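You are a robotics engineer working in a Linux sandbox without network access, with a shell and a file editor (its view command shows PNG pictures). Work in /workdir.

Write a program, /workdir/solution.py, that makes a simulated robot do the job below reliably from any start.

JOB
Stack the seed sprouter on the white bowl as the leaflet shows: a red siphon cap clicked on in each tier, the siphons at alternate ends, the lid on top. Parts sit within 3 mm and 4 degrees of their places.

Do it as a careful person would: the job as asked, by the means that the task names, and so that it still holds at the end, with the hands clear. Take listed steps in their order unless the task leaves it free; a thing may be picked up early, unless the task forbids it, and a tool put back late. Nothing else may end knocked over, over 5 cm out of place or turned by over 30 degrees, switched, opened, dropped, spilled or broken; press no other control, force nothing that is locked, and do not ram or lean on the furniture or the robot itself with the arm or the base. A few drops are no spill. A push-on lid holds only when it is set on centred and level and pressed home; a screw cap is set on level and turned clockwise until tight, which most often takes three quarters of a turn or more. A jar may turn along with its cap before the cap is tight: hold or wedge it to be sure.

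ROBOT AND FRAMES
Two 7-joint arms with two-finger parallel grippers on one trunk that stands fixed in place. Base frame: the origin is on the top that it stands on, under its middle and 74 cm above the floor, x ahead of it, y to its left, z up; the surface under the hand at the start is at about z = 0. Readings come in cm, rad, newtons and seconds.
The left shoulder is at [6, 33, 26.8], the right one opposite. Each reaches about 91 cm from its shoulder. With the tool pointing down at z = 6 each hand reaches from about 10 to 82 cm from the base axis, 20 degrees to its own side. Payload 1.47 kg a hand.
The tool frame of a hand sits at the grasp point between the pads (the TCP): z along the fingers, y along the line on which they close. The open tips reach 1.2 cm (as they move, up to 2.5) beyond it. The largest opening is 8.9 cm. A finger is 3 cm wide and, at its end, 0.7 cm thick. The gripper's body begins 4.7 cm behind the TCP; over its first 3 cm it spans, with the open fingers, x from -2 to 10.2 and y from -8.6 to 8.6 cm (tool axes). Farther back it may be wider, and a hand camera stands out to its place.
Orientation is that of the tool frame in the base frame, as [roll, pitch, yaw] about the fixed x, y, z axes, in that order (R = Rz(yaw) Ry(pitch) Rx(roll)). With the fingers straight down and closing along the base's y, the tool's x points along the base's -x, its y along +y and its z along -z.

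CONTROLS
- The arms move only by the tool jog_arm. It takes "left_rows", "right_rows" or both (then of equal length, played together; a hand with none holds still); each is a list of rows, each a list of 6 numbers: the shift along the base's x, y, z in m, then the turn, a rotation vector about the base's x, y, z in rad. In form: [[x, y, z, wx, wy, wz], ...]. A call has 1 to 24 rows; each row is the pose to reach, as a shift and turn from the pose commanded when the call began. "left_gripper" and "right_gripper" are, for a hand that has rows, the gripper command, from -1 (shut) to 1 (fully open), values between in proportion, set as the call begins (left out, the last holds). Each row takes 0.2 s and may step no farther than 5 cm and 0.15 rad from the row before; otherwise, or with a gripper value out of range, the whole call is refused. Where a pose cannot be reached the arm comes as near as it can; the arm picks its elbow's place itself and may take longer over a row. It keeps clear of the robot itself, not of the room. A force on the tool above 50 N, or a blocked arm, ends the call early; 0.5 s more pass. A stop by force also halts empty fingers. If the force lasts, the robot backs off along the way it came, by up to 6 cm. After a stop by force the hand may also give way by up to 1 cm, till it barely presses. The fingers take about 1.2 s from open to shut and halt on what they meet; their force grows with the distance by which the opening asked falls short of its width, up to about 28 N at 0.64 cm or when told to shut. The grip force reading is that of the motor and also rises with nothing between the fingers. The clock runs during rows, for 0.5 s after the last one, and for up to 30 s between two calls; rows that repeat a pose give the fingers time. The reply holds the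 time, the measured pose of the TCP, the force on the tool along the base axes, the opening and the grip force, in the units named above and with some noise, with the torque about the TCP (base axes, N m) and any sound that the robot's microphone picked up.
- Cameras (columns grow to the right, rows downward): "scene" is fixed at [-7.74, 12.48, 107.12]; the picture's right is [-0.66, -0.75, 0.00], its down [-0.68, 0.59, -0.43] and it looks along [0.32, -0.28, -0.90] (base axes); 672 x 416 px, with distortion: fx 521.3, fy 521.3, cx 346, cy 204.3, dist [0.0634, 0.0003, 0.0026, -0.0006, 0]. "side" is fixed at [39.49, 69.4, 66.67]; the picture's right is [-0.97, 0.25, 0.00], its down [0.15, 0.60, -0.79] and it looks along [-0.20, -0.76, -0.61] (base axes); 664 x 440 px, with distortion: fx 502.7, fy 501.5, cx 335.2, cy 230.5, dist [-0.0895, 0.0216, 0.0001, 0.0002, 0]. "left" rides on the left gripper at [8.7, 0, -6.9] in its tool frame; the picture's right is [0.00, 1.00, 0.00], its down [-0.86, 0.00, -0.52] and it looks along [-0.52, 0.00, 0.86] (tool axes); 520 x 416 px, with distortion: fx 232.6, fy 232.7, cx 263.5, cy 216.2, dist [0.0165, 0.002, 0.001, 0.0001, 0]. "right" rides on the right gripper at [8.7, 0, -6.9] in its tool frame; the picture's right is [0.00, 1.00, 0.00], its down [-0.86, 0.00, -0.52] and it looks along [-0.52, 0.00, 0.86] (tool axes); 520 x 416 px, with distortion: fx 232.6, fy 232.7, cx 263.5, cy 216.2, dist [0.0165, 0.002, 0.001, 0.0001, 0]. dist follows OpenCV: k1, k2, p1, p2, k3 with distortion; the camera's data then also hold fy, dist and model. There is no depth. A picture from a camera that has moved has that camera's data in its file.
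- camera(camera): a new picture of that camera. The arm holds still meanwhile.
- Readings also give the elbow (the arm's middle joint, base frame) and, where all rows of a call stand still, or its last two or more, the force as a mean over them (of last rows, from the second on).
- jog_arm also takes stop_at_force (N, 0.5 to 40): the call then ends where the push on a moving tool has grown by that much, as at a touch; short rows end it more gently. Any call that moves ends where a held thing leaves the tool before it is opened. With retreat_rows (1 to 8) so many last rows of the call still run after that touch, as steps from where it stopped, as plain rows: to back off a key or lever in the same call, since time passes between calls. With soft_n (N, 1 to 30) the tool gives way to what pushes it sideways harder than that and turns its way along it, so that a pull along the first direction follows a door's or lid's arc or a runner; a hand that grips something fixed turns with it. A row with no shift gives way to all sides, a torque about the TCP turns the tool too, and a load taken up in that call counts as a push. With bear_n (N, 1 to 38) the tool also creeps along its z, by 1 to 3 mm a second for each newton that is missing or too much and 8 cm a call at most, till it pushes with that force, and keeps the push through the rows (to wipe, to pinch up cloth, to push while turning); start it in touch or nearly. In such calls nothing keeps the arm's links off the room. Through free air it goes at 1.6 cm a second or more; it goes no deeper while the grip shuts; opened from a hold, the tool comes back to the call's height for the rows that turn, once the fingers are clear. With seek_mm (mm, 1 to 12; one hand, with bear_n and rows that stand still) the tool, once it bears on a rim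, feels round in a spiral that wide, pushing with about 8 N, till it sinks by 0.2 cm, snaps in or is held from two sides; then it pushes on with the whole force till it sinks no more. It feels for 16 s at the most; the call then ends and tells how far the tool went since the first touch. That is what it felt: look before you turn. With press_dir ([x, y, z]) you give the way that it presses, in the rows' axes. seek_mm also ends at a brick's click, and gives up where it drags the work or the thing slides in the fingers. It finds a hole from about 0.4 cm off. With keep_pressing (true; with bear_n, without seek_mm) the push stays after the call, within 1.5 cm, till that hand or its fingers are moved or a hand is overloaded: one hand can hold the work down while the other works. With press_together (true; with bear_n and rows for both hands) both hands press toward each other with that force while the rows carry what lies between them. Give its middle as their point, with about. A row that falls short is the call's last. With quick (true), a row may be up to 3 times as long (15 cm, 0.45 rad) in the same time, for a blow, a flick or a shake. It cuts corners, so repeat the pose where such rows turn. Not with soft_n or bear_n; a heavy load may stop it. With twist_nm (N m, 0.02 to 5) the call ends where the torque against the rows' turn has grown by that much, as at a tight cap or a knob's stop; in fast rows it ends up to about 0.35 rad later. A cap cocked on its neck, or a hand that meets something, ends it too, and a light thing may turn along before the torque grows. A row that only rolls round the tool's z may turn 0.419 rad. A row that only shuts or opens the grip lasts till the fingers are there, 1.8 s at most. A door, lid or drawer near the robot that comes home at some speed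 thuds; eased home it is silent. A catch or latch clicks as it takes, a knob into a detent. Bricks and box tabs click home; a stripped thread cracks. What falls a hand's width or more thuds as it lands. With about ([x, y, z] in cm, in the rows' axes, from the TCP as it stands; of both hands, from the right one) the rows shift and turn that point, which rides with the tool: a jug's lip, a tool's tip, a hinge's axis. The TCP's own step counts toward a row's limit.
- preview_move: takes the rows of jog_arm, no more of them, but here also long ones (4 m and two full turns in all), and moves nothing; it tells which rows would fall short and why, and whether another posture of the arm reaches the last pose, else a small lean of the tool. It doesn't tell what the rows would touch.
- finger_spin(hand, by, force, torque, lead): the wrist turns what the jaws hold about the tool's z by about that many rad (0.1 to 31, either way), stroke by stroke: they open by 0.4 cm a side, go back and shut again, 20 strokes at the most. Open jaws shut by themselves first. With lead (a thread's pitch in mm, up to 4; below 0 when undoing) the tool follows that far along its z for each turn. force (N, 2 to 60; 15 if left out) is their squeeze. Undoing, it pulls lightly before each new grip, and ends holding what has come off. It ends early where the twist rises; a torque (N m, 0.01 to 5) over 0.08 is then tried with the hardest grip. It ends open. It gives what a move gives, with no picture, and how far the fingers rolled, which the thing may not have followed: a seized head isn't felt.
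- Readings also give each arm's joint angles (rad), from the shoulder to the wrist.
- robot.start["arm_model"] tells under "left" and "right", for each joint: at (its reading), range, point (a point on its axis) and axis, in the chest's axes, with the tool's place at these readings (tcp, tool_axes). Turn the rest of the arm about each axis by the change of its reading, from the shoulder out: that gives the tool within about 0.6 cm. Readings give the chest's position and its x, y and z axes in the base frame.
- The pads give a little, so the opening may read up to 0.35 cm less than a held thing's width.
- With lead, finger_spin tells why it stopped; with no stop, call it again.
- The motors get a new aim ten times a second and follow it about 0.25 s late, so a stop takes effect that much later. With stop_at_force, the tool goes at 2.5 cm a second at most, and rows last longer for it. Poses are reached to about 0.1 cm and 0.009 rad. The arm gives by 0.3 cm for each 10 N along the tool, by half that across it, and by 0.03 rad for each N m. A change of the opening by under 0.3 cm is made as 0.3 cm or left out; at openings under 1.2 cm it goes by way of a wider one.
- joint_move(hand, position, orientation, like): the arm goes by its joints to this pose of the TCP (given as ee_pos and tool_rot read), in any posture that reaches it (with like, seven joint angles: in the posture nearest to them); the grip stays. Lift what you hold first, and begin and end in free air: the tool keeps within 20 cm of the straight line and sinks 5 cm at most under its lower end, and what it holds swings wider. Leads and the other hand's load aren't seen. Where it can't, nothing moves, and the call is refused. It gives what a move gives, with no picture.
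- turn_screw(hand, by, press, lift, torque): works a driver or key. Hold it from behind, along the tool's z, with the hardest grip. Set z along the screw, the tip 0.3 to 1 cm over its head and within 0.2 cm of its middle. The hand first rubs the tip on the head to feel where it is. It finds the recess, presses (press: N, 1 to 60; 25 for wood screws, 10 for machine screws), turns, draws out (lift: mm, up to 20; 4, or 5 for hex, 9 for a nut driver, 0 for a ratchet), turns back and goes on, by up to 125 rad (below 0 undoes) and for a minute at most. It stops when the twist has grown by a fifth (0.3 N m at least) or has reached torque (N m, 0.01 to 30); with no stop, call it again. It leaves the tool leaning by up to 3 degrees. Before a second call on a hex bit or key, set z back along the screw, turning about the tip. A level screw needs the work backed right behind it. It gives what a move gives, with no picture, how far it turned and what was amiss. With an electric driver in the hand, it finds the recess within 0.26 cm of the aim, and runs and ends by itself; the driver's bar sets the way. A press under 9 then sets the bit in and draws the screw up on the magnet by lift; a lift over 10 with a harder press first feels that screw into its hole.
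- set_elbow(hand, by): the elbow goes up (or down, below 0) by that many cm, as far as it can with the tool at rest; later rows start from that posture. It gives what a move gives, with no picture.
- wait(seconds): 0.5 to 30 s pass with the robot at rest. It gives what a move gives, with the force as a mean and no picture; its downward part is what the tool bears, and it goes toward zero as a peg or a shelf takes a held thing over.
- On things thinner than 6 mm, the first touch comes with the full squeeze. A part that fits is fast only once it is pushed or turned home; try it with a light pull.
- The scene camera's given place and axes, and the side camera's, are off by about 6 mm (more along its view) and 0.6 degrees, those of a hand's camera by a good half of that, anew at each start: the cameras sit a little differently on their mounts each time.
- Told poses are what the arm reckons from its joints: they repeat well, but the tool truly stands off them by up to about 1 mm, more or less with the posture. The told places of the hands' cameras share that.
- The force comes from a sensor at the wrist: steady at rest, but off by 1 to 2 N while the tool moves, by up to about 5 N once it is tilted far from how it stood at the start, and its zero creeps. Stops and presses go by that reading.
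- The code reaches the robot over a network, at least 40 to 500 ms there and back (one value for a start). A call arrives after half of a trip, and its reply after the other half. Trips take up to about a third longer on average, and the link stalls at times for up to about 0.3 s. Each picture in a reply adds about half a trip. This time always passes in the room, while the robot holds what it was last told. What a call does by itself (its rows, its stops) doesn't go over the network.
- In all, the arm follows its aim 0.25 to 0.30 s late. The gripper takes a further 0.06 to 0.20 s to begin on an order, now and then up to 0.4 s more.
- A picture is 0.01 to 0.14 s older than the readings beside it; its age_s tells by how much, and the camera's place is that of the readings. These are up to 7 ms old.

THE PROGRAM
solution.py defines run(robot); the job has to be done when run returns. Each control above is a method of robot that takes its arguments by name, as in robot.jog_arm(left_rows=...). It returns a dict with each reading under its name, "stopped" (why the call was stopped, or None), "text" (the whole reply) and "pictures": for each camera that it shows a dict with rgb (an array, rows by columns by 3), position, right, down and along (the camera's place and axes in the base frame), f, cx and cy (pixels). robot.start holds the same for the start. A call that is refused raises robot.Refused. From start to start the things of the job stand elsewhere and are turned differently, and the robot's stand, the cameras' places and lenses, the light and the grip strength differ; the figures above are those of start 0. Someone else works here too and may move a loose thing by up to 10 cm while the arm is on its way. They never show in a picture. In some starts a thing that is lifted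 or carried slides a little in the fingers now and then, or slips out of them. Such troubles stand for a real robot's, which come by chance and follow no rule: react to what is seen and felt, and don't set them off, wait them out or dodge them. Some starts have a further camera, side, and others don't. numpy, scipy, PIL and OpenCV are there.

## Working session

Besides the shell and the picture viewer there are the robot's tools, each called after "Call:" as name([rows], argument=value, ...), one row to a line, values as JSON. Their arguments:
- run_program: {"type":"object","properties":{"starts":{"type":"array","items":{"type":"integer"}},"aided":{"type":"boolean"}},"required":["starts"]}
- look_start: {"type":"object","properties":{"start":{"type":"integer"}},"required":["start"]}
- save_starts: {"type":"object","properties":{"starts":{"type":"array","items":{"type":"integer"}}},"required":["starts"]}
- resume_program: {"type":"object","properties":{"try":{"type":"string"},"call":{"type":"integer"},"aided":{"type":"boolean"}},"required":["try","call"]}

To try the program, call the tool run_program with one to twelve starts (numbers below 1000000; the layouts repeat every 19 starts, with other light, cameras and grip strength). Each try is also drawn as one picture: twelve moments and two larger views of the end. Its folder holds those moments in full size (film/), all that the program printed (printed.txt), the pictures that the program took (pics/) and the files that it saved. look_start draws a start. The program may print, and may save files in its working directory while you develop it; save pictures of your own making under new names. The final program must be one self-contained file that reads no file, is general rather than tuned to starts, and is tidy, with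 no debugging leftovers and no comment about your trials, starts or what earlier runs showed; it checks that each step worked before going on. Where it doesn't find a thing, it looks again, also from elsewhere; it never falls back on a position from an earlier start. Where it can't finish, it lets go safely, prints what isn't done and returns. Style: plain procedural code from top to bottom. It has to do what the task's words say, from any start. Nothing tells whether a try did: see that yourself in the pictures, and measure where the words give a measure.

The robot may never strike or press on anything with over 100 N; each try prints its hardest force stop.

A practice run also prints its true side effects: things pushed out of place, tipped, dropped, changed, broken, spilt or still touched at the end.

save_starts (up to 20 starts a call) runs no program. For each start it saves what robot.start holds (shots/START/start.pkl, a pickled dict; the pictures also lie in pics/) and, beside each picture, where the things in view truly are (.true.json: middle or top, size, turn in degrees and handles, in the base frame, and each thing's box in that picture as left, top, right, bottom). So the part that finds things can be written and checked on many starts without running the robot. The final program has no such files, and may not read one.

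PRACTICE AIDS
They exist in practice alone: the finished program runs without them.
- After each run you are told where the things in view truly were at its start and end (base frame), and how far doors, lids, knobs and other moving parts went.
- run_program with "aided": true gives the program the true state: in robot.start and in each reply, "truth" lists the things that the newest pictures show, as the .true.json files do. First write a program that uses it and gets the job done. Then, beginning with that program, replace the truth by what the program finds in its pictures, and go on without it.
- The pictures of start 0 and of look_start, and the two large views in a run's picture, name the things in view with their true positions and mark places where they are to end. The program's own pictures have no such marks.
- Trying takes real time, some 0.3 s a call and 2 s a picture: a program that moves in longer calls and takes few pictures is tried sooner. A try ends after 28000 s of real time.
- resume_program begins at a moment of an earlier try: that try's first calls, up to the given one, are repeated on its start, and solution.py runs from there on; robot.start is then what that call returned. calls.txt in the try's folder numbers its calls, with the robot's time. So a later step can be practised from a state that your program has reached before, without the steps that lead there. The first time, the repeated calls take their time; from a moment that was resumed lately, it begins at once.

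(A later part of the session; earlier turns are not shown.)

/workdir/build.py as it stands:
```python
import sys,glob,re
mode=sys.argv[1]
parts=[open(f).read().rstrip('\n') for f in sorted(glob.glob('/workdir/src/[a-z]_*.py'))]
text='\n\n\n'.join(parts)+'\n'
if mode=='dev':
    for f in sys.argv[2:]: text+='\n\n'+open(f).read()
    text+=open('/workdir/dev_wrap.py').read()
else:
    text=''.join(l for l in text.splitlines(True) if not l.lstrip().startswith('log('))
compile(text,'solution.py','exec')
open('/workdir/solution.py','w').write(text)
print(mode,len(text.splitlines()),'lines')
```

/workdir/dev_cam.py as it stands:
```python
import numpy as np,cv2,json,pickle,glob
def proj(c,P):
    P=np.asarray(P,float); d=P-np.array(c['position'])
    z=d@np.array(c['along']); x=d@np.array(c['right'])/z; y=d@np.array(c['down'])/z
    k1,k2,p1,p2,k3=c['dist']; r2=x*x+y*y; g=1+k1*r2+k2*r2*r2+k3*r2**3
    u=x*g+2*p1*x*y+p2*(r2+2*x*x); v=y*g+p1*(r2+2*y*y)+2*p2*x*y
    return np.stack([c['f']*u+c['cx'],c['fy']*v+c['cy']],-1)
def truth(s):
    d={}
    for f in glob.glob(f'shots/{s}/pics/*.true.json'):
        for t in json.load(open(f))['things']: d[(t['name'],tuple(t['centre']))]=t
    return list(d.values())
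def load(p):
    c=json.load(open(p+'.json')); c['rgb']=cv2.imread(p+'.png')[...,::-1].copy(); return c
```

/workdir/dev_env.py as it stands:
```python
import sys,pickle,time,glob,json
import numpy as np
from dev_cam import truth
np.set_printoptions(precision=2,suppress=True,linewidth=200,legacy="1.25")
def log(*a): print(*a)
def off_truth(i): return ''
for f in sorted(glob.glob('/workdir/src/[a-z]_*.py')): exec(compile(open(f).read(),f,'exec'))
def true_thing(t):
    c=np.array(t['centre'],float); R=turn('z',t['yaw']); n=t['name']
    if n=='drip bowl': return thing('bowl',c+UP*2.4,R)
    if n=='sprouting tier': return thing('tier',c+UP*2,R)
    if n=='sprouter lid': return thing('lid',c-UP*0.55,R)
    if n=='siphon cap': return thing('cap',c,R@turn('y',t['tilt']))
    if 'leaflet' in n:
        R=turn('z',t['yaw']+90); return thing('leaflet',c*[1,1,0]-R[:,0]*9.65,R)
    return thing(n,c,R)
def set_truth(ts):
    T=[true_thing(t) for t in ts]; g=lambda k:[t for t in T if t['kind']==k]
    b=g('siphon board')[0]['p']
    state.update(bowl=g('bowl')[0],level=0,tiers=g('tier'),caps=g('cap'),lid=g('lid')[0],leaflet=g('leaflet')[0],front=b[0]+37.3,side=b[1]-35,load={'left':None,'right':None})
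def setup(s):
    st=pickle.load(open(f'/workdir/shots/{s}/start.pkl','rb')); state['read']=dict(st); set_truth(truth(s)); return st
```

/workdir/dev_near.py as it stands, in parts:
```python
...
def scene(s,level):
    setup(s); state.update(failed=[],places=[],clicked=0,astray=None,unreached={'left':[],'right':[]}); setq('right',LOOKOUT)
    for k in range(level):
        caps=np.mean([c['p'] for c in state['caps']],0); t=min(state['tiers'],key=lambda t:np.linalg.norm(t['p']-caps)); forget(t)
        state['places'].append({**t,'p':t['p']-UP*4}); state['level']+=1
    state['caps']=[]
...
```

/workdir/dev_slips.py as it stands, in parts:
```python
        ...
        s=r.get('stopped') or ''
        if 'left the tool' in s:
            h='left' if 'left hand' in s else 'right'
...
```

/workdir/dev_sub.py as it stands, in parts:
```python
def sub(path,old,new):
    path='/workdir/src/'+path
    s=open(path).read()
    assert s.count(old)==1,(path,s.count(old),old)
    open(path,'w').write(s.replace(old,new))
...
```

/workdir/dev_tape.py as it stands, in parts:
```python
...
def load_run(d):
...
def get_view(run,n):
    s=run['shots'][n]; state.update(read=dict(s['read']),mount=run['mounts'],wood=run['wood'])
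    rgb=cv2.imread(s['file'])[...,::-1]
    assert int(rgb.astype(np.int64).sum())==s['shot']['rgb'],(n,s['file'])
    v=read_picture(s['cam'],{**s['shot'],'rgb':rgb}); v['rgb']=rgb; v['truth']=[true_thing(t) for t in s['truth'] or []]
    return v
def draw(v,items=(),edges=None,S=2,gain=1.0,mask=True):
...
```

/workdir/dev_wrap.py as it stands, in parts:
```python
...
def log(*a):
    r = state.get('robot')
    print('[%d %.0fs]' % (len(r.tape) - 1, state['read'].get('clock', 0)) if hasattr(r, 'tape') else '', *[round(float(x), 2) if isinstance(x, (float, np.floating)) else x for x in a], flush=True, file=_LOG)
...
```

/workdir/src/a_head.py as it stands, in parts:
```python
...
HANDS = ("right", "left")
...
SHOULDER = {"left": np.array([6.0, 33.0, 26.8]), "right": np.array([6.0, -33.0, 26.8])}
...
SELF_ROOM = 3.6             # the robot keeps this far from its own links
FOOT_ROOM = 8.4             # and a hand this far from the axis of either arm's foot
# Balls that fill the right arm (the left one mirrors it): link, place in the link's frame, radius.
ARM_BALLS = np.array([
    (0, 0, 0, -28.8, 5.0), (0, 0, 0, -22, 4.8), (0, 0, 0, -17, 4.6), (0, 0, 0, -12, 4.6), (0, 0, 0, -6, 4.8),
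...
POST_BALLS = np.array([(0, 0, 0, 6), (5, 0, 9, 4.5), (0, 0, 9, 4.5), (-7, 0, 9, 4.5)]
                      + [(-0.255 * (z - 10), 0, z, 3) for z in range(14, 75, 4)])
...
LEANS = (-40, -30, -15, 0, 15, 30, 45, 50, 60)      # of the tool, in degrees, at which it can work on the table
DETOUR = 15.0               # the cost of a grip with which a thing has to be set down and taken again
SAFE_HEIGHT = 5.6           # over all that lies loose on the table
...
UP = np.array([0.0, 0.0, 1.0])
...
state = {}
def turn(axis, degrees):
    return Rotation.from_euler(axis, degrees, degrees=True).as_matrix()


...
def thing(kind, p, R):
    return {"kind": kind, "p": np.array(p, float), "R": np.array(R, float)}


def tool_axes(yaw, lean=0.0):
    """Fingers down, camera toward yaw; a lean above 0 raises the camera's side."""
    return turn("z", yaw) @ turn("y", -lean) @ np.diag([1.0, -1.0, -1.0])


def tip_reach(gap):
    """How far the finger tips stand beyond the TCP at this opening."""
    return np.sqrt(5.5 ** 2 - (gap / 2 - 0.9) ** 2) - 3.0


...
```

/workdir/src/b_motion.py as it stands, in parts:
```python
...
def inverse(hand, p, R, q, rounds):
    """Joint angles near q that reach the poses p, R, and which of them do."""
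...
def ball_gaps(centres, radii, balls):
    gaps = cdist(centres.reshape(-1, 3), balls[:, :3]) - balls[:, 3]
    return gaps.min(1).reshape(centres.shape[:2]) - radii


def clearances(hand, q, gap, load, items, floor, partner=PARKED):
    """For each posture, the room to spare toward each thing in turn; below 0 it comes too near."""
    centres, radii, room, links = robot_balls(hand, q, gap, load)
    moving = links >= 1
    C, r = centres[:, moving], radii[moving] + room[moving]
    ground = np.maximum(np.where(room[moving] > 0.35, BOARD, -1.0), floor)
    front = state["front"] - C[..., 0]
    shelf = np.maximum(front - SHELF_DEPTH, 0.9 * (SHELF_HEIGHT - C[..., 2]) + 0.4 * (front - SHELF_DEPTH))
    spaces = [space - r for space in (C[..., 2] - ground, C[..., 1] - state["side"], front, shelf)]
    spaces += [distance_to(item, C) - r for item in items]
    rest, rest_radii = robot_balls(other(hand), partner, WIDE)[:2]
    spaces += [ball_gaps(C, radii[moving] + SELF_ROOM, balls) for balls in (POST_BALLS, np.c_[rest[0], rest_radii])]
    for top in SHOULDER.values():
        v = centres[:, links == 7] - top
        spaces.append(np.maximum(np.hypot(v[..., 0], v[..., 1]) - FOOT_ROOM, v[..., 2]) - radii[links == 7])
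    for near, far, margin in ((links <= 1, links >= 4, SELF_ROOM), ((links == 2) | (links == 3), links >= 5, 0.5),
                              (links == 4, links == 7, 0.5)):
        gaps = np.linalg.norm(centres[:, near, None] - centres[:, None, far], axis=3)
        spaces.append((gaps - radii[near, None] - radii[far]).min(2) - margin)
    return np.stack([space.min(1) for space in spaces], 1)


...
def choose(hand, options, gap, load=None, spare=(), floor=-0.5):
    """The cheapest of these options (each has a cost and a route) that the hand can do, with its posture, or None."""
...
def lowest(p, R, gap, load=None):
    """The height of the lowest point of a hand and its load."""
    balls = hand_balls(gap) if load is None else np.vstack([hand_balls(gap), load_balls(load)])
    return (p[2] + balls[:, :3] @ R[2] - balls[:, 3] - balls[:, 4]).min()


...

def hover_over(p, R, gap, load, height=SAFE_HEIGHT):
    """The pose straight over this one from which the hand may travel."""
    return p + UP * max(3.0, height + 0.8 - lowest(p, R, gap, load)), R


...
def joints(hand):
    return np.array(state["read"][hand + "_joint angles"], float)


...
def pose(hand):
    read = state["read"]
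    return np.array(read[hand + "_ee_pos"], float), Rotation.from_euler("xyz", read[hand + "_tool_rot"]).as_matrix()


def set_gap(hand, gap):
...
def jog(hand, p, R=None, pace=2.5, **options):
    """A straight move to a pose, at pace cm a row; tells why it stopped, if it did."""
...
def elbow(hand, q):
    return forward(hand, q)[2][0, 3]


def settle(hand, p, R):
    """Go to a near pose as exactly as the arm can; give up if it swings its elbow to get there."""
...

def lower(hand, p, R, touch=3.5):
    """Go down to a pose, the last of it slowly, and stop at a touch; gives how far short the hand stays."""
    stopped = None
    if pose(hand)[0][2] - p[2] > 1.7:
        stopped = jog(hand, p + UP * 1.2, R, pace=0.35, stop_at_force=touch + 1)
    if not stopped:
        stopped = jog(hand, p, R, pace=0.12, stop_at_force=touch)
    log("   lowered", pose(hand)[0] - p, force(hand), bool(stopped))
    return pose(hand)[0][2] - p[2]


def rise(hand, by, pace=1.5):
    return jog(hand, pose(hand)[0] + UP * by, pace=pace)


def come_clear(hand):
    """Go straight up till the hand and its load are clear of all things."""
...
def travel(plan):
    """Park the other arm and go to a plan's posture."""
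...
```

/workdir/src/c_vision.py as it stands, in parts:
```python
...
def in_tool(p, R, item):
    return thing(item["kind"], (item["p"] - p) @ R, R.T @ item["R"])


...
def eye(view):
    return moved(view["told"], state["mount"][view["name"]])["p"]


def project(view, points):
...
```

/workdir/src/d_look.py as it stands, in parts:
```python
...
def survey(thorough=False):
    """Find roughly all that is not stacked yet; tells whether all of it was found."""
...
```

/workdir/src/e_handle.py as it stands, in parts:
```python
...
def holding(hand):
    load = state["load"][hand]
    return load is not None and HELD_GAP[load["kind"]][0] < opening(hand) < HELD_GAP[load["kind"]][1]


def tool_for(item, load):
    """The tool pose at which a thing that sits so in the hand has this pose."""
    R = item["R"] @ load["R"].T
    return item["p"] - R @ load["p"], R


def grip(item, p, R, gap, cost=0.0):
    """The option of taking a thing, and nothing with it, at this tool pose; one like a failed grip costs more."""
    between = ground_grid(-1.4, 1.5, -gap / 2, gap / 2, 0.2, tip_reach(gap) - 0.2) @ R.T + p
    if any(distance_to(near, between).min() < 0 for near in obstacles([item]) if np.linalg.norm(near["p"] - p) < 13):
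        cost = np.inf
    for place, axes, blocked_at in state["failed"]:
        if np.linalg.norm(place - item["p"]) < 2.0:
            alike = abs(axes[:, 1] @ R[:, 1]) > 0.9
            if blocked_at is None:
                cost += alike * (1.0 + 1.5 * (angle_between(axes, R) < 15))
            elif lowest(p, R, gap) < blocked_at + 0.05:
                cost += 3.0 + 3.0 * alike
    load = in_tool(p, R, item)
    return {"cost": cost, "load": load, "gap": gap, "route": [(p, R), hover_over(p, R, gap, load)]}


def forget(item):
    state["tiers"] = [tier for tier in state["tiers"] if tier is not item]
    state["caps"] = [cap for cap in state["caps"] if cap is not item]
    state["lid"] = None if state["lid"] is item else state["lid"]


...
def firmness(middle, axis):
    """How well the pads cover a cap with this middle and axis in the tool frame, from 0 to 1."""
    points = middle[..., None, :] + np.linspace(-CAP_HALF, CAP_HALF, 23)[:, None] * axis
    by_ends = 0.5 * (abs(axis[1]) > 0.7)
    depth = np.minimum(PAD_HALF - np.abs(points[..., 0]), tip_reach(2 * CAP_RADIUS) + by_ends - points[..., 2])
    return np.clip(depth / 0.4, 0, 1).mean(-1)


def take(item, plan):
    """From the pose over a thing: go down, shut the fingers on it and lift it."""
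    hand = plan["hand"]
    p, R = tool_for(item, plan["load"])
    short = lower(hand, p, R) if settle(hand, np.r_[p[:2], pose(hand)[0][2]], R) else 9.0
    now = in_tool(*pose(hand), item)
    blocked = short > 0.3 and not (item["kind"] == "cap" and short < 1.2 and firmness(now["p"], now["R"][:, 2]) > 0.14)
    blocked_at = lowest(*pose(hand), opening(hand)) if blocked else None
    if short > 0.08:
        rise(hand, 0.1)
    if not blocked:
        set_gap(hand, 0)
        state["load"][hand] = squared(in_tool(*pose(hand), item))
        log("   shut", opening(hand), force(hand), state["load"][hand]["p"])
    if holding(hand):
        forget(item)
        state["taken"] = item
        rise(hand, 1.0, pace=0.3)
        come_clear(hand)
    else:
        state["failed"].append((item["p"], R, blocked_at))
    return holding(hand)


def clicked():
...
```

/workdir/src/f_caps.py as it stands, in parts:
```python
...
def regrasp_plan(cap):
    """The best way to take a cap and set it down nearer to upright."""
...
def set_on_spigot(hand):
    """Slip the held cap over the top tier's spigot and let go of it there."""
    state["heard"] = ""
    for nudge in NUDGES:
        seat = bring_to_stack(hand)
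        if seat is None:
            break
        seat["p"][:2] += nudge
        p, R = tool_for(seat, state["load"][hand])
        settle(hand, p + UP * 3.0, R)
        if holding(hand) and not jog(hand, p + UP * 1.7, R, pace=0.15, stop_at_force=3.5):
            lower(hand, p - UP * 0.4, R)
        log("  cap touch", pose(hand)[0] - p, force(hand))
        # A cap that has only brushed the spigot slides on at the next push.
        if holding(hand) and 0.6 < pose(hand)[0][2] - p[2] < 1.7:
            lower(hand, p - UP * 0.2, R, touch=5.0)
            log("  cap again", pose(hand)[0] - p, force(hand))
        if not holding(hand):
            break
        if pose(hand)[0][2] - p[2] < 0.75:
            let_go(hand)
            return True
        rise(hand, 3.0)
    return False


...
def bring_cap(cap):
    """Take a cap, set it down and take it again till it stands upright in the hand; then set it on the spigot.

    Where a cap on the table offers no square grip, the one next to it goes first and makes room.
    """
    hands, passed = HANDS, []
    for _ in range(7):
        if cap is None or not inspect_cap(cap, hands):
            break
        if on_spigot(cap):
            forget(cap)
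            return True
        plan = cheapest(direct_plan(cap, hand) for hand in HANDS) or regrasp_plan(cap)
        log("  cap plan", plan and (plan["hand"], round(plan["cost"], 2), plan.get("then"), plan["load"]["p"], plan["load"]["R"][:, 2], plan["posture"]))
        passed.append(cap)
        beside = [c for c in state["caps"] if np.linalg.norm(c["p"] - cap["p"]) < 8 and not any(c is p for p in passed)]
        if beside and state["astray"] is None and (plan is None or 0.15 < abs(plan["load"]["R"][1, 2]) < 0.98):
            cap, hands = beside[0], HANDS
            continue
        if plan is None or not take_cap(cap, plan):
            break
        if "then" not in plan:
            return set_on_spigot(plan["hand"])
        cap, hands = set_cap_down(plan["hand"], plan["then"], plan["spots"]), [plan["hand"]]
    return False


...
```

```bash
cd /workdir; cat > ex11.py <<'E'
def run(robot):
    state.update(robot=robot, read=dict(robot.start), wood={}, mount={hand: np.zeros(6) for hand in HANDS},
                 load={hand: None for hand in HANDS}, bowl=None, leaflet=None, lid=None, tiers=[], caps=[],
                 level=0, clicked=0, capped=False, dot=0.0, heard="", astray=None, taken=None, places=[], failed=[],
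                 unreached={hand: [] for hand in HANDS}, front=62.0, side=-55.0)
    survey()
    c=np.array([6.,-33,0])
    for h,configs in (('right',((10,-40,0),(30,-40,0),(55,-40,0))),('left',((30,45,180),(45,60,180),(45,-40,0)))):
        for az,lean,flip in configs:
            way=turn('z',az)[:,0]; R=tool_axes(az+flip,lean); off=-tip_reach(3.2)*R[:,2]
            for z in (0.25+1.5*abs(R[2,0]),7.5):
                low=c+way*11+UP*z+off
                plan=choose(h,[{'cost':0,'route':[(low,R),(c+way*11+UP*7.6+off,R)]}],3.2)
                if not plan or not travel(plan): log('no',h,az,lean); break
                set_gap(h,3.2)
                jog(h,low,R,pace=1.0,stop_at_force=5)
                out=[]
                for r in np.arange(10.5,7.4,-0.4):
                    p=c+way*r+UP*z+off
                    expected=elbow(h,inverse(h,p[None],R[None],joints(h)[None],20)[0])
                    st=jog(h,p,R,stop_at_force=5)
                    sw=np.linalg.norm(elbow(h,joints(h))-expected); er=np.linalg.norm(pose(h)[0]-p)
                    room=clearances(h,joints(h)[None],3.2,None,[],-0.5)[0][4:]
                    out.append('%.1f:sw%.1f er%.2f%s'%(r,sw,er,' STOP' if st else ''))
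                    if st or sw>3 or er>0.5: break
                log(h,az,lean,'z %.1f'%z,' | '.join(out),room)
                jog(h,c+way*11+UP*z+off,R); jog(h,c+way*11+UP*7.6+off,R)
E
python build.py dev ex11.py; cat > /tmp/t.py <<'E'
from dev_tape import *
run=load_run('035_start202')
v=get_view(run,286); im=draw(v,mask=False)
a=np.linspace(0,6.28,90)
for r,z,col in ((6.3,0,(0,0,255)),(6.3,1,(0,255,255)),(7,0,(255,0,0))):
    for q in project(v,np.c_[6+r*np.cos(a),-33+r*np.sin(a),0*a+z]): cv2.circle(im,tuple(int(x) for x in (q+0.5)*2),1,col,-1)
cv2.imwrite('v/p.png',im[:450,:600])
E
PYTHONPATH=.:$PYTHONPATH python /tmp/t.py
```

```text
dev 2106 lines
```

View /workdir/v/p.png

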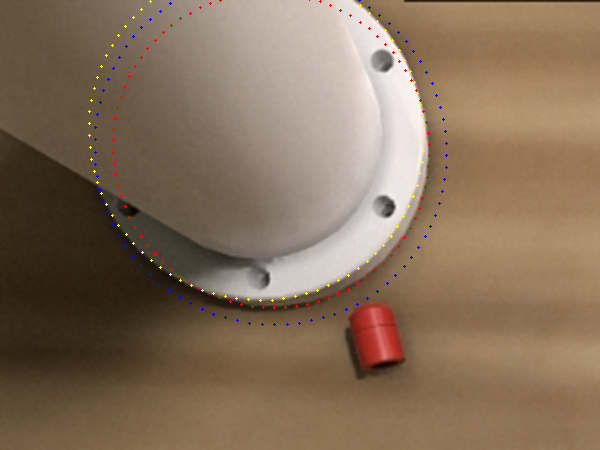

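Call:
run_program(starts=[16], aided=true)

```text
start 16: the program ran to its end; ended at 161 s after 135 calls; force stops 0; side effects: none; picture: runs/036_start16/film.png
truly, at the start (base frame, cm): drip bowl middle [35.8, -2.3, 2.4], turned -109.0 degrees; sprouting tier middle [39.3, 16.0, 2.9], turned -1.0 degrees; sprouting tier middle [41.8, 34.0, 2.9], turned 63.0 degrees; sprouting tier middle [41.0, -20.0, 2.9], turned -2.0 degrees; sprouter lid middle [42.7, -37.4, 2.4], turned -151.0 degrees; siphon cap middle [29.0, -14.1, 1.8], turned -174.0 degrees; siphon cap middle [28.6, -26.2, 2.0], turned -92.0 degrees; siphon cap middle [28.5, -30.2, 1.8], turned -5.0 degrees; sprouter leaflet middle [61.9, -0.8, 13.3], turned -90.0 degrees; siphon board middle [37.8, -26.5, 0.5], turned -92.0 degrees; tray board middle [39.4, 22.6, 0.5], turned -91.0 degrees
truly, at the end (base frame, cm): drip bowl middle [35.8, -2.3, 2.4], turned -109.0 degrees; sprouting tier middle [39.3, 16.0, 2.9], turned -1.0 degrees; sprouting tier middle [41.8, 34.0, 2.9], turned 63.0 degrees; sprouting tier middle [41.0, -20.0, 2.9], turned -2.0 degrees; sprouter lid middle [42.7, -37.4, 2.4], turned -151.0 degrees; siphon cap middle [29.0, -14.1, 1.8], turned -174.0 degrees; siphon cap middle [28.6, -26.2, 2.0], turned -92.0 degrees; siphon cap middle [28.5, -30.2, 1.8], turned -5.0 degrees; siphon board middle [37.8, -26.5, 0.5], turned -92.0 degrees
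cpu 1.6
```

```bash
cd /workdir; grep -v survey runs/036_start16/log.txt | cut -c1-330
```

```text
[14 18s] leaflet 0.81 [52.5 -0.5  0. ] 1.0
[14 18s] no right 10 -40
[26 33s] right 30 -40 z 1.2 10.5:sw0.3 er0.03 | 10.1:sw0.1 er0.07 | 9.7:sw0.1 er0.05 | 9.3:sw0.0 er0.06 | 8.9:sw0.1 er0.09 | 8.5:sw0.3 er0.04 | 8.1:sw0.4 er0.30 | 7.7:sw0.8 er0.70 [14.58 35.91 45.68 -0.82 -0.41 11.35  4.29]
[34 41s] right 30 -40 z 7.5 10.5:sw0.2 er0.07 | 10.1:sw0.1 er0.08 | 9.7:sw0.4 er0.11 | 9.3:sw0.3 er0.11 | 8.9:sw0.7 er0.51 [14.75 36.03 45.42  0.19  0.49 11.35  4.29]
[46 54s] right 55 -40 z 1.2 10.5:sw0.1 er0.09 | 10.1:sw0.0 er0.06 | 9.7:sw0.1 er0.07 | 9.3:sw0.0 er0.06 | 8.9:sw0.1 er0.03 | 8.5:sw0.1 er0.04 | 8.1:sw0.0 er0.05 | 7.7:sw0.2 er0.30 [ 9.08 26.26 38.05 -1.22 -0.79 11.35  4.29]
[57 64s] right 55 -40 z 7.5 10.5:sw0.2 er0.09 | 10.1:sw0.1 er0.07 | 9.7:sw0.1 er0.12 | 9.3:sw0.0 er0.11 | 8.9:sw0.2 er0.10 | 8.5:sw0.7 er0.49 | 8.1:sw1.2 er0.89 [10.05 25.78 37.33 -0.24  0.04 11.35  4.29]
[72 86s] left 30 45 z 1.3 10.5:sw0.2 er0.07 | 10.1:sw0.1 er0.04 | 9.7:sw0.2 er0.03 | 9.3:sw0.2 er0.08 | 8.9:sw0.1 er0.08 | 8.5:sw0.0 er0.07 | 8.1:sw11.7 er0.05 [ 3.64 -1.14 45.4  -1.36 17.98 11.35  4.29]
[83 97s] left 30 45 z 7.5 10.5:sw0.1 er0.05 | 10.1:sw0.0 er0.06 | 9.7:sw0.1 er0.11 | 9.3:sw0.1 er0.04 | 8.9:sw0.1 er0.27 | 8.5:sw0.2 er0.60 [13.46 -0.3  45.37 -0.34 17.63 11.35  4.29]
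[96 113s] left 45 60 z 1.5 10.5:sw0.1 er0.07 | 10.1:sw0.1 er0.04 | 9.7:sw0.1 er0.04 | 9.3:sw0.0 er0.06 | 8.9:sw0.1 er0.06 | 8.5:sw0.1 er0.06 | 8.1:sw2.0 er0.07 | 7.7:sw19.9 er0.03 [ 3.21 -0.77 38.93 -1.05 15.88 11.35  4.29]
[109 129s] left 45 60 z 7.5 10.5:sw0.1 er0.15 | 10.1:sw0.0 er0.05 | 9.7:sw0.1 er0.10 | 9.3:sw0.0 er0.11 | 8.9:sw0.2 er0.07 | 8.5:sw30.1 er0.12 [-2.56 -0.12 38.72 -0.39 15.18 11.35  4.29]
[124 150s] left 45 -40 z 1.2 10.5:sw0.2 er0.03 | 10.1:sw0.0 er0.02 | 9.7:sw0.1 er0.05 | 9.3:sw0.1 er0.09 | 8.9:sw0.1 er0.06 | 8.5:sw0.0 er0.07 | 8.1:sw0.0 er0.06 | 7.7:sw0.2 er0.37 [ 6.74 -0.62 40.8  -1.07 15.67 11.35  4.29]
[133 160s] left 45 -40 z 7.5 10.5:sw0.1 er0.05 | 10.1:sw0.1 er0.09 | 9.7:sw0.0 er0.03 | 9.3:sw0.1 er0.01 | 8.9:sw14.9 er0.10 [ 0.98 -0.07 40.46 -0.36 15.94 11.35  4.29]
```

```bash
cd /workdir; cp -r src /tmp/src_035; cat > /tmp/t.py <<'E'
from dev_sub import *
sub('a_head.py','''FOOT_ROOM = 8.4             # and a hand this far from the axis of either arm's foot
''','''FOOT_ROOM = 8.4             # and a hand this far from the axis of either arm's foot
LOW_SLACK = 0.6             # low over the table its finger tips may come nearer by this much
''')
sub('b_motion.py','''    spaces += [ball_gaps(C, radii[moving] + SELF_ROOM, balls) for balls in (POST_BALLS, np.c_[rest[0], rest_radii])]
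''','''    slim = radii - LOW_SLACK * (centres[..., 2] < 3.0) * (links == 7)
    spaces += [ball_gaps(C, slim[:, moving] + SELF_ROOM, balls) for balls in (POST_BALLS, np.c_[rest[0], rest_radii])]
''')
sub('b_motion.py','''v[..., 2]) - radii[links == 7])''','''v[..., 2]) - slim[:, links == 7])''')
sub('b_motion.py','''(gaps - radii[near, None] - radii[far]).min(2)''','''(gaps - radii[near, None] - slim[:, None, far]).min(2)''')
sub('b_motion.py','''def hover_over(p, R, gap, load, height=SAFE_HEIGHT):
    """The pose straight over this one from which the hand may travel."""
    return p + UP * max(3.0, height + 0.8 - lowest(p, R, gap, load)), R
''','''def hover_over(p, R, gap, load, height=SAFE_HEIGHT, way=UP):
    """The pose over this one from which the hand may travel."""
    return p + way * max(3.0, height + 0.8 - lowest(p, R, gap, load)), R
''')
sub('b_motion.py','''def lower(hand, p, R, touch=3.5):''','''def lower(hand, p, R, touch=3.5, way=UP):''')
sub('b_motion.py','''jog(hand, p + UP * 1.2, R, pace=0.35''','''jog(hand, p + way * 1.2, R, pace=0.35''')
sub('e_handle.py','''    load = in_tool(p, R, item)
    return {"cost": cost, "load": load, "gap": gap, "route": [(p, R), hover_over(p, R, gap, load)]}
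''','''    # Next to an arm's foot a leaning hand comes in aslant.
    cramped = min(np.linalg.norm((item["p"] - top)[:2]) for top in SHOULDER.values()) < 11.5
    load, way = in_tool(p, R, item), UP - cramped * R[:, 2] * [1, 1, 0]
    route = [(p, R), hover_over(p, R, gap, load, way=way)]
    return {"cost": cost, "load": load, "gap": gap, "approach": way, "route": route}
''')
sub('e_handle.py','''    hand = plan["hand"]
    p, R = tool_for(item, plan["load"])
    short = lower(hand, p, R) if settle(hand, np.r_[p[:2], pose(hand)[0][2]], R) else 9.0
''','''    hand, way = plan["hand"], plan["approach"]
    p, R = tool_for(item, plan["load"])
    short = lower(hand, p, R, way=way) if settle(hand, p + way * (pose(hand)[0][2] - p[2]), R) else 9.0
''')
sub('e_handle.py','''    if holding(hand):
        forget(item)
        state["taken"] = item
        rise(hand, 1.0, pace=0.3)
        come_clear(hand)
    else:
        state["failed"].append((item["p"], R, blocked_at))
    return holding(hand)
''','''    if holding(hand):
        forget(item)
        state["taken"] = item
    else:
        state["failed"].append((item["p"], R, blocked_at))
    jog(hand, pose(hand)[0] + way * (2.5 if way[:2].any() else 1.0), pace=0.3)
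    if holding(hand):
        come_clear(hand)
    return holding(hand)
''')
E
PYTHONPATH=.:$PYTHONPATH python /tmp/t.py; python build.py dev; cat > dev_foot.py <<'E'
from dev_near import *
s=int(sys.argv[1])
for az in (0,30,60):
  for kind in ('radial','diag','tangent','stand'):
    out=[]
    for r in (8.0,8.4,8.8,9.2,9.8,10.5):
        scene(s,3); way=turn('z',az)[:,0]
        R=np.eye(3) if kind=='stand' else turn('z',az+{'radial':0,'diag':45,'tangent':90}[kind])@turn('y',90)
        cap=thing('cap',np.array([6,-33,0])+r*way+UP*(1.1 if kind=='stand' else 0.85),R); cap['sure']=True; state['caps']=[cap]
        pl=regrasp_plan(cap)
        out.append('%.1f:'%r+('-' if not pl else '%s%.0f f%.2f a%.1f'%(pl['hand'][0],np.degrees(np.arctan2(pl['route'][0][1][2,0],-pl['route'][0][1][2,2])),firmness(pl['load']['p'],pl['load']['R'][:,2]),abs(pl['load']['R'][1,2]))))
    print(az,kind,' | '.join(out),flush=True)
E
time python dev_foot.py 12
```

```text
dev 2083 lines
0 radial 8.0:- | 8.4:l-30 f0.15 a0.0 | 8.8:l-30 f0.20 a0.0 | 9.2:l-30 f0.20 a0.0 | 9.8:l-30 f0.20 a0.0 | 10.5:r-30 f0.20 a0.0
0 diag 8.0:l-30 f0.25 a0.7 | 8.4:l-30 f0.62 a0.7 | 8.8:l-30 f0.80 a0.7 | 9.2:l-30 f0.80 a0.7 | 9.8:l-30 f0.27 a0.3 | 10.5:l-30 f0.20 a0.0
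0 tangent 8.0:- | 8.4:l-30 f0.75 a1.0 | 8.8:l-30 f1.00 a1.0 | 9.2:l-30 f1.00 a1.0 | 9.8:l-30 f1.00 a1.0 | 10.5:r-30 f1.00 a1.0
0 stand 8.0:- | 8.4:l-30 f0.30 a0.0 | 8.8:l-30 f0.37 a0.0 | 9.2:l-30 f0.37 a0.0 | 9.8:l-30 f0.37 a0.0 | 10.5:l-30 f0.78 a0.0
30 radial 8.0:- | 8.4:l-30 f0.15 a0.0 | 8.8:l-30 f0.20 a0.0 | 9.2:l-30 f0.20 a0.0 | 9.8:l-30 f0.20 a0.0 | 10.5:r-30 f0.20 a0.0
30 diag 8.0:l-30 f0.25 a0.7 | 8.4:l-30 f0.62 a0.7 | 8.8:l-30 f0.80 a0.7 | 9.2:l-30 f0.80 a0.7 | 9.8:l-30 f0.96 a1.0 | 10.5:l-30 f1.00 a1.0
30 tangent 8.0:- | 8.4:l-30 f0.75 a1.0 | 8.8:l-30 f1.00 a1.0 | 9.2:l-30 f1.00 a1.0 | 9.8:l-30 f1.00 a1.0 | 10.5:l-30 f1.00 a1.0
30 stand 8.0:- | 8.4:l-30 f0.30 a0.0 | 8.8:l-30 f0.37 a0.0 | 9.2:l-30 f0.37 a0.0 | 9.8:l50 f0.78 a0.0 | 10.5:l-30 f0.78 a0.0
60 radial 8.0:- | 8.4:l-30 f0.15 a0.0 | 8.8:l-30 f0.20 a0.0 | 9.2:l-30 f0.20 a0.0 | 9.8:l-30 f0.20 a0.0 | 10.5:r-30 f0.20 a0.0
60 diag 8.0:l-30 f0.25 a0.7 | 8.4:l-30 f0.62 a0.7 | 8.8:l-30 f0.80 a0.7 | 9.2:l-30 f0.80 a0.7 | 9.8:l-30 f0.96 a1.0 | 10.5:l-30 f1.00 a1.0
60 tangent 8.0:- | 8.4:l-30 f0.75 a1.0 | 8.8:l-30 f1.00 a1.0 | 9.2:l-30 f1.00 a1.0 | 9.8:l-30 f1.00 a1.0 | 10.5:r-30 f1.00 a1.0
60 stand 8.0:- | 8.4:r-40 f0.22 a0.0 | 8.8:r-40 f0.33 a0.0 | 9.2:r-40 f0.33 a0.0 | 9.8:r-40 f0.78 a0.0 | 10.5:r-40 f0.78 a0.0
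real	1m43.497s
user	1m37.324s
sys	0m6.163s
```

```bash
cd /workdir; cat > /tmp/t.py <<'E'
import re,glob,os
from dev_env import *
rows=[]
for d in sorted(glob.glob('runs/0[23]*')):
    f=d+'/log.txt'
    if not os.path.exists(f): continue
    L=open(f).read().split('\n')
    for i,l in enumerate(L):
        if 'cap plan' in l and 'None' not in l.split('cap plan')[1][:6]:
            l2=l.replace('np.float64(','').replace('array(','').replace('np.int64(','')
            m=re.search(r"cap plan \('(\w+)', ([\d.]+)\)?, (\S+?)\)?, \[(.*?)\]\), \[(.*?)\]",l2)
            p=np.array([float(x) for x in m[4].split(',')]); a=np.array([float(x) for x in m[5].split(',')])
            res=None; lost=False
            for k in L[i+1:i+12]:
                if 'STEP' in k or 'cap plan' in k or 'set down' in k or 'cap touch' in k: break
                s=re.search(r'shut ([\d.]+)',k)
                if s: res=float(s[1])
                if 'left the tool' in k: lost=True
            if res is not None: rows.append((firmness(p,a),res,lost,d[5:],l.split(']')[0]))
for lo,hi in ((0,.25),(.25,.4),(.4,.7),(.7,1.1)):
    R=[r for r in rows if lo<=r[0]<hi]
    print(lo,hi,len(R),'empty',[r[3:] for r in R if r[1]<1.3],'lost',sum(r[2] for r in R))
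E
PYTHONPATH=.:$PYTHONPATH python /tmp/t.py; cat ex_fault.py | head -40; grep -n "mount" runs/035_start202/log.txt | cut -c1-150
```

```text
0 0.25 278 empty [('028_start138', '[354 573s'), ('031_start167', '[303 502s'), ('034_start192', '[102 159s')] lost 10
0.25 0.4 107 empty [] lost 3
0.4 0.7 480 empty [('026_start117', '[308 450s'), ('028_start145', '[274 386s'), ('030_start155', '[472 795s'), ('033_start181', '[134 194s'), ('033_start190', '[146 212s'), ('034_start197', '[379 549s'), ('034_start201', '[313 561s')] lost 4
0.7 1.1 123 empty [('033_start182', '[153 212s')] lost 6
# ---- fault injection (development only)
_F = {}
def _plan_faults():
    if _F: return
    seed = int(abs(np.sum(state['robot'].start['left_ee_pos']) * 1000 + np.sum(state['robot'].start['right_ee_pos']) * 7777)) % 100000
    rng = np.random.default_rng(seed)
    _F.update(rng=rng, done=set(), count=0)
    _F['drop'] = {('tier', int(rng.integers(3))): rng.choice(['hover', 'transit', 'over', 'lean']),
                  ('lid', 3): rng.choice(['lift', 'transit', 'lean', 'over']),
                  ('cap', int(rng.integers(1, 4))): rng.choice(['transit', 'look'])}
    log('FAULTS', _F['drop'])
def _due(hand, phase):
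    _plan_faults()
    load = state['load'][hand]
    if load is None: return False
    key = (load['kind'], state['level'])
    return key not in _F['done'] and _F['drop'].get(key) == phase and (key[0] != 'cap' or _F.get('seating'))
def _drop(hand, phase):
    if not _due(hand, phase): return
    _F['done'].add((state['load'][hand]['kind'], state['level']))
    log('FAULT drop', state['load'][hand]['kind'], phase, held(hand)['p'])
    call('jog_arm', **{hand + '_rows': [[0.0] * 6], hand + '_gripper': float(2 * (opening(hand) + 1.3) / WIDE - 1)})
    call('jog_arm', **{hand + '_rows': [[0.0] * 6], hand + '_gripper': -1.0})
    log('   after drop', opening(hand))
_rise = rise
def rise(hand, by, pace=1.5):
    r = _rise(hand, by, pace)
    if by == 1.0: _drop(hand, 'lift')
    return r
_joint_line = joint_line
def joint_line(hand, line):
    if _due(hand, 'hover'): _drop(hand, 'hover')
    if _due(hand, 'transit') and len(line) > 8:
        k = int(len(line) * _F['rng'].uniform(0.3, 0.8))
        if not _joint_line(hand, line[:k + 1]): return False
        _drop(hand, 'transit')
        return _joint_line(hand, line[k:])
    return _joint_line(hand, line)
_find_stack = find_stack
def find_stack(view):
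10:[32 45s]    mount right [ 0.05  0.16 -0.53] [-0.19 -0.14 -0.22] bias 0.23 [0.06 0.09 0.06 0.11 0.1  0.09] [32.6   0.11  4.78] arm 0.03
19:[53 77s]    mount left [0.37 0.43 0.42] [0.15 0.07 0.31] bias 0.07 [0.1  0.13 0.06 0.06 0.09 0.08] [32.6   0.11  4.81] arm 0.02
```

```bash
cd /workdir && ls && wc -l src/*.py solution.py && diff -r src /tmp/src_035 | head -150
```

```text
build.py
dev_balls.py
dev_c7.py
dev_c8.py
dev_cam.py
dev_capdrops.py
dev_carry.py
dev_cov.py
dev_drift.py
dev_ends.py
dev_ends2.py
dev_ends3.py
dev_env.py
dev_fit0.py
dev_foot.py
dev_h1.py
dev_h2.py
dev_h3.py
dev_held.py
dev_kin.py
dev_l2.py
dev_leaf.py
dev_leaf2.py
dev_like.py
dev_list.py
dev_log.sh
dev_m.py
dev_near.py
dev_pic.py
dev_plan.py
dev_ref.py
dev_rel.py
dev_set.py
dev_show.py
dev_slips.py
dev_sph.py
dev_sub.py
dev_sum.py
dev_swing.py
dev_swing2.py
dev_swing3.py
dev_t1.py
dev_tape.py
dev_v1.py
dev_v2.py
dev_v3.py
dev_wrap.py
dev_x.py
ends.pkl
ex1.py
ex10.py
ex11.py
ex2.py
ex3.py
ex4.py
ex5.py
ex6.py
ex7.py
ex8.py
ex9.py
ex_fault.py
ex_up.py
lib0.py
lib1.py
lib2.py
pics
runs
shots
solution.py
src
start0
v
   130 src/a_head.py
   464 src/b_motion.py
   428 src/c_vision.py
   284 src/d_look.py
   346 src/e_handle.py
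   284 src/f_caps.py
    85 src/g_run.py
  2083 solution.py
  4104 total
diff -r src/a_head.py /tmp/src_035/a_head.py
53d52
< LOW_SLACK = 0.6             # low over the table its finger tips may come nearer by this much
diff -r src/b_motion.py /tmp/src_035/b_motion.py
178,179c178
<     slim = radii - LOW_SLACK * (centres[..., 2] < 3.0) * (links == 7)
<     spaces += [ball_gaps(C, slim[:, moving] + SELF_ROOM, balls) for balls in (POST_BALLS, np.c_[rest[0], rest_radii])]
---
>     spaces += [ball_gaps(C, radii[moving] + SELF_ROOM, balls) for balls in (POST_BALLS, np.c_[rest[0], rest_radii])]
182c181
<         spaces.append(np.maximum(np.hypot(v[..., 0], v[..., 1]) - FOOT_ROOM, v[..., 2]) - slim[:, links == 7])
---
>         spaces.append(np.maximum(np.hypot(v[..., 0], v[..., 1]) - FOOT_ROOM, v[..., 2]) - radii[links == 7])
186c185
<         spaces.append((gaps - radii[near, None] - slim[:, None, far]).min(2) - margin)
---
>         spaces.append((gaps - radii[near, None] - radii[far]).min(2) - margin)
253,255c252,254
< def hover_over(p, R, gap, load, height=SAFE_HEIGHT, way=UP):
<     """The pose over this one from which the hand may travel."""
<     return p + way * max(3.0, height + 0.8 - lowest(p, R, gap, load)), R
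---
> def hover_over(p, R, gap, load, height=SAFE_HEIGHT):
>     """The pose straight over this one from which the hand may travel."""
>     return p + UP * max(3.0, height + 0.8 - lowest(p, R, gap, load)), R
398c397
< def lower(hand, p, R, touch=3.5, way=UP):
---
> def lower(hand, p, R, touch=3.5):
402c401
<         stopped = jog(hand, p + way * 1.2, R, pace=0.35, stop_at_force=touch + 1)
---
>         stopped = jog(hand, p + UP * 1.2, R, pace=0.35, stop_at_force=touch + 1)
diff -r src/e_handle.py /tmp/src_035/e_handle.py
26,30c26,27
<     # Next to an arm's foot a leaning hand comes in aslant.
<     cramped = min(np.linalg.norm((item["p"] - top)[:2]) for top in SHOULDER.values()) < 11.5
<     load, way = in_tool(p, R, item), UP - cramped * R[:, 2] * [1, 1, 0]
<     route = [(p, R), hover_over(p, R, gap, load, way=way)]
<     return {"cost": cost, "load": load, "gap": gap, "approach": way, "route": route}
---
>     load = in_tool(p, R, item)
>     return {"cost": cost, "load": load, "gap": gap, "route": [(p, R), hover_over(p, R, gap, load)]}
64c61
<     hand, way = plan["hand"], plan["approach"]
---
>     hand = plan["hand"]
66c63
<     short = lower(hand, p, R, way=way) if settle(hand, p + way * (pose(hand)[0][2] - p[2]), R) else 9.0
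---
>     short = lower(hand, p, R) if settle(hand, np.r_[p[:2], pose(hand)[0][2]], R) else 9.0
78a76,77
>         rise(hand, 1.0, pace=0.3)
>         come_clear(hand)
81,83d79
<     jog(hand, pose(hand)[0] + way * (2.5 if way[:2].any() else 1.0), pace=0.3)
<     if holding(hand):
<         come_clear(hand)
```

```bash
cd /workdir && python build.py dev && sed -n 1,130p src/e_handle.py
```

```text
dev 2083 lines
# ---------------------------------------------------------------- taking and putting down

def holding(hand):
    load = state["load"][hand]
    return load is not None and HELD_GAP[load["kind"]][0] < opening(hand) < HELD_GAP[load["kind"]][1]


def tool_for(item, load):
    """The tool pose at which a thing that sits so in the hand has this pose."""
    R = item["R"] @ load["R"].T
    return item["p"] - R @ load["p"], R


def grip(item, p, R, gap, cost=0.0):
    """The option of taking a thing, and nothing with it, at this tool pose; one like a failed grip costs more."""
    between = ground_grid(-1.4, 1.5, -gap / 2, gap / 2, 0.2, tip_reach(gap) - 0.2) @ R.T + p
    if any(distance_to(near, between).min() < 0 for near in obstacles([item]) if np.linalg.norm(near["p"] - p) < 13):
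        cost = np.inf
    for place, axes, blocked_at in state["failed"]:
        if np.linalg.norm(place - item["p"]) < 2.0:
            alike = abs(axes[:, 1] @ R[:, 1]) > 0.9
            if blocked_at is None:
                cost += alike * (1.0 + 1.5 * (angle_between(axes, R) < 15))
            elif lowest(p, R, gap) < blocked_at + 0.05:
                cost += 3.0 + 3.0 * alike
    # Next to an arm's foot a leaning hand comes in aslant.
    cramped = min(np.linalg.norm((item["p"] - top)[:2]) for top in SHOULDER.values()) < 11.5
    load, way = in_tool(p, R, item), UP - cramped * R[:, 2] * [1, 1, 0]
    route = [(p, R), hover_over(p, R, gap, load, way=way)]
    return {"cost": cost, "load": load, "gap": gap, "approach": way, "route": route}


def forget(item):
    state["tiers"] = [tier for tier in state["tiers"] if tier is not item]
    state["caps"] = [cap for cap in state["caps"] if cap is not item]
    state["lid"] = None if state["lid"] is item else state["lid"]


def squared(load):
    """How a thing sits in the hand once the pads have drawn it to their middle and turned it flat to them."""
    R = load["R"]
    if load["kind"] == "tier":
        k = np.abs(R[1, :2]).argmax()
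        normal = R[:, k] * np.sign(R[1, k])
        touched = -np.sign(load["p"][1]) * normal * ([HALF_LENGTH, HALF_WIDTH][k] - WALL / 2)
        twist = np.cross(normal, [0, 1, 0])
    else:
        touched = R[:, 2] * (load["kind"] == "lid")
        twist = np.cross(R[:, 2], unit(R[:, 2] * ([0, 1, 0] if abs(R[1, 2]) > 0.7 else [1, 0, 1])))
    rotation = Rotation.from_rotvec(twist).as_matrix()
    return thing(load["kind"], (load["p"] + touched) * [1, 0, 1] - rotation @ touched, rotation @ R)


def firmness(middle, axis):
    """How well the pads cover a cap with this middle and axis in the tool frame, from 0 to 1."""
    points = middle[..., None, :] + np.linspace(-CAP_HALF, CAP_HALF, 23)[:, None] * axis
    by_ends = 0.5 * (abs(axis[1]) > 0.7)
    depth = np.minimum(PAD_HALF - np.abs(points[..., 0]), tip_reach(2 * CAP_RADIUS) + by_ends - points[..., 2])
    return np.clip(depth / 0.4, 0, 1).mean(-1)


def take(item, plan):
    """From the pose over a thing: go down, shut the fingers on it and lift it."""
    hand, way = plan["hand"], plan["approach"]
    p, R = tool_for(item, plan["load"])
    short = lower(hand, p, R, way=way) if settle(hand, p + way * (pose(hand)[0][2] - p[2]), R) else 9.0
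    now = in_tool(*pose(hand), item)
    blocked = short > 0.3 and not (item["kind"] == "cap" and short < 1.2 and firmness(now["p"], now["R"][:, 2]) > 0.14)
    blocked_at = lowest(*pose(hand), opening(hand)) if blocked else None
    if short > 0.08:
        rise(hand, 0.1)
    if not blocked:
        set_gap(hand, 0)
        state["load"][hand] = squared(in_tool(*pose(hand), item))
        log("   shut", opening(hand), force(hand), state["load"][hand]["p"])
    if holding(hand):
        forget(item)
        state["taken"] = item
    else:
        state["failed"].append((item["p"], R, blocked_at))
    jog(hand, pose(hand)[0] + way * (2.5 if way[:2].any() else 1.0), pace=0.3)
    if holding(hand):
        come_clear(hand)
    return holding(hand)


def clicked():
    return "snap" in state["heard"] or "click" in state["heard"]


def press(hand, newtons):
    """Press down harder and harder, easing off any side load, till a click is heard or this force is reached."""
    zero, way = force(hand), [np.zeros(3)]
    for _ in range(16):
        push = force(hand) - zero
        if clicked() or push[2] > newtons - 1:
            break
        shift = np.r_[np.clip(0.02 * push[:2], -0.15, 0.15), -np.clip(0.03 * (newtons - push[2]), 0.06, 0.2)]
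        if call("jog_arm", **{hand + "_rows": [np.r_[shift / 100, 0, 0, 0].tolist()] * 2})["stopped"]:
            return
        way.append(way[-1] + shift)
        log("   press", pose(hand)[0], force(hand), state["heard"])
    call("jog_arm", **{hand + "_rows": [np.r_[(step - way[-1]) / 100, 0, 0, 0].tolist() for step in way[::-1]]})


def let_go(hand):
    """Open the fingers a little and draw them straight up."""
    state["load"][hand] = None
    set_gap(hand, max(opening(hand) + 1.0, OPEN_GAP["tier"]))
    rise(hand, 3.5, pace=1.0)


def free_places(kind, spare=()):
    """The places where tiers or the lid once stood, and where there is room for such a thing now."""
    points = corners(kind) * [1, 1, 0] * (2.5 if kind == "cap" else 1) + UP
    return [place for place in state["places"] if (kind != "cap" or place["kind"] == "tier")
            and all(distance_to(item, placed(place, points)).min() > 0.2 for item in obstacles(spare))]


def put_back(hand):
    """Set down what a hand still holds, as it stood before, on a free place."""
    load = state["load"][hand]
    if holding(hand):
        come_clear(hand)
        options = []
        for place in free_places(load["kind"]):
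            for yaw in range(0, 360, 30 if load["kind"] == "cap" else 180):
                if load["kind"] == "cap":
                    R = turn("z", yaw) @ state["taken"]["R"]
                    goal = thing("cap", place["p"] + UP * cap_height(R[2, 2]), R)
```

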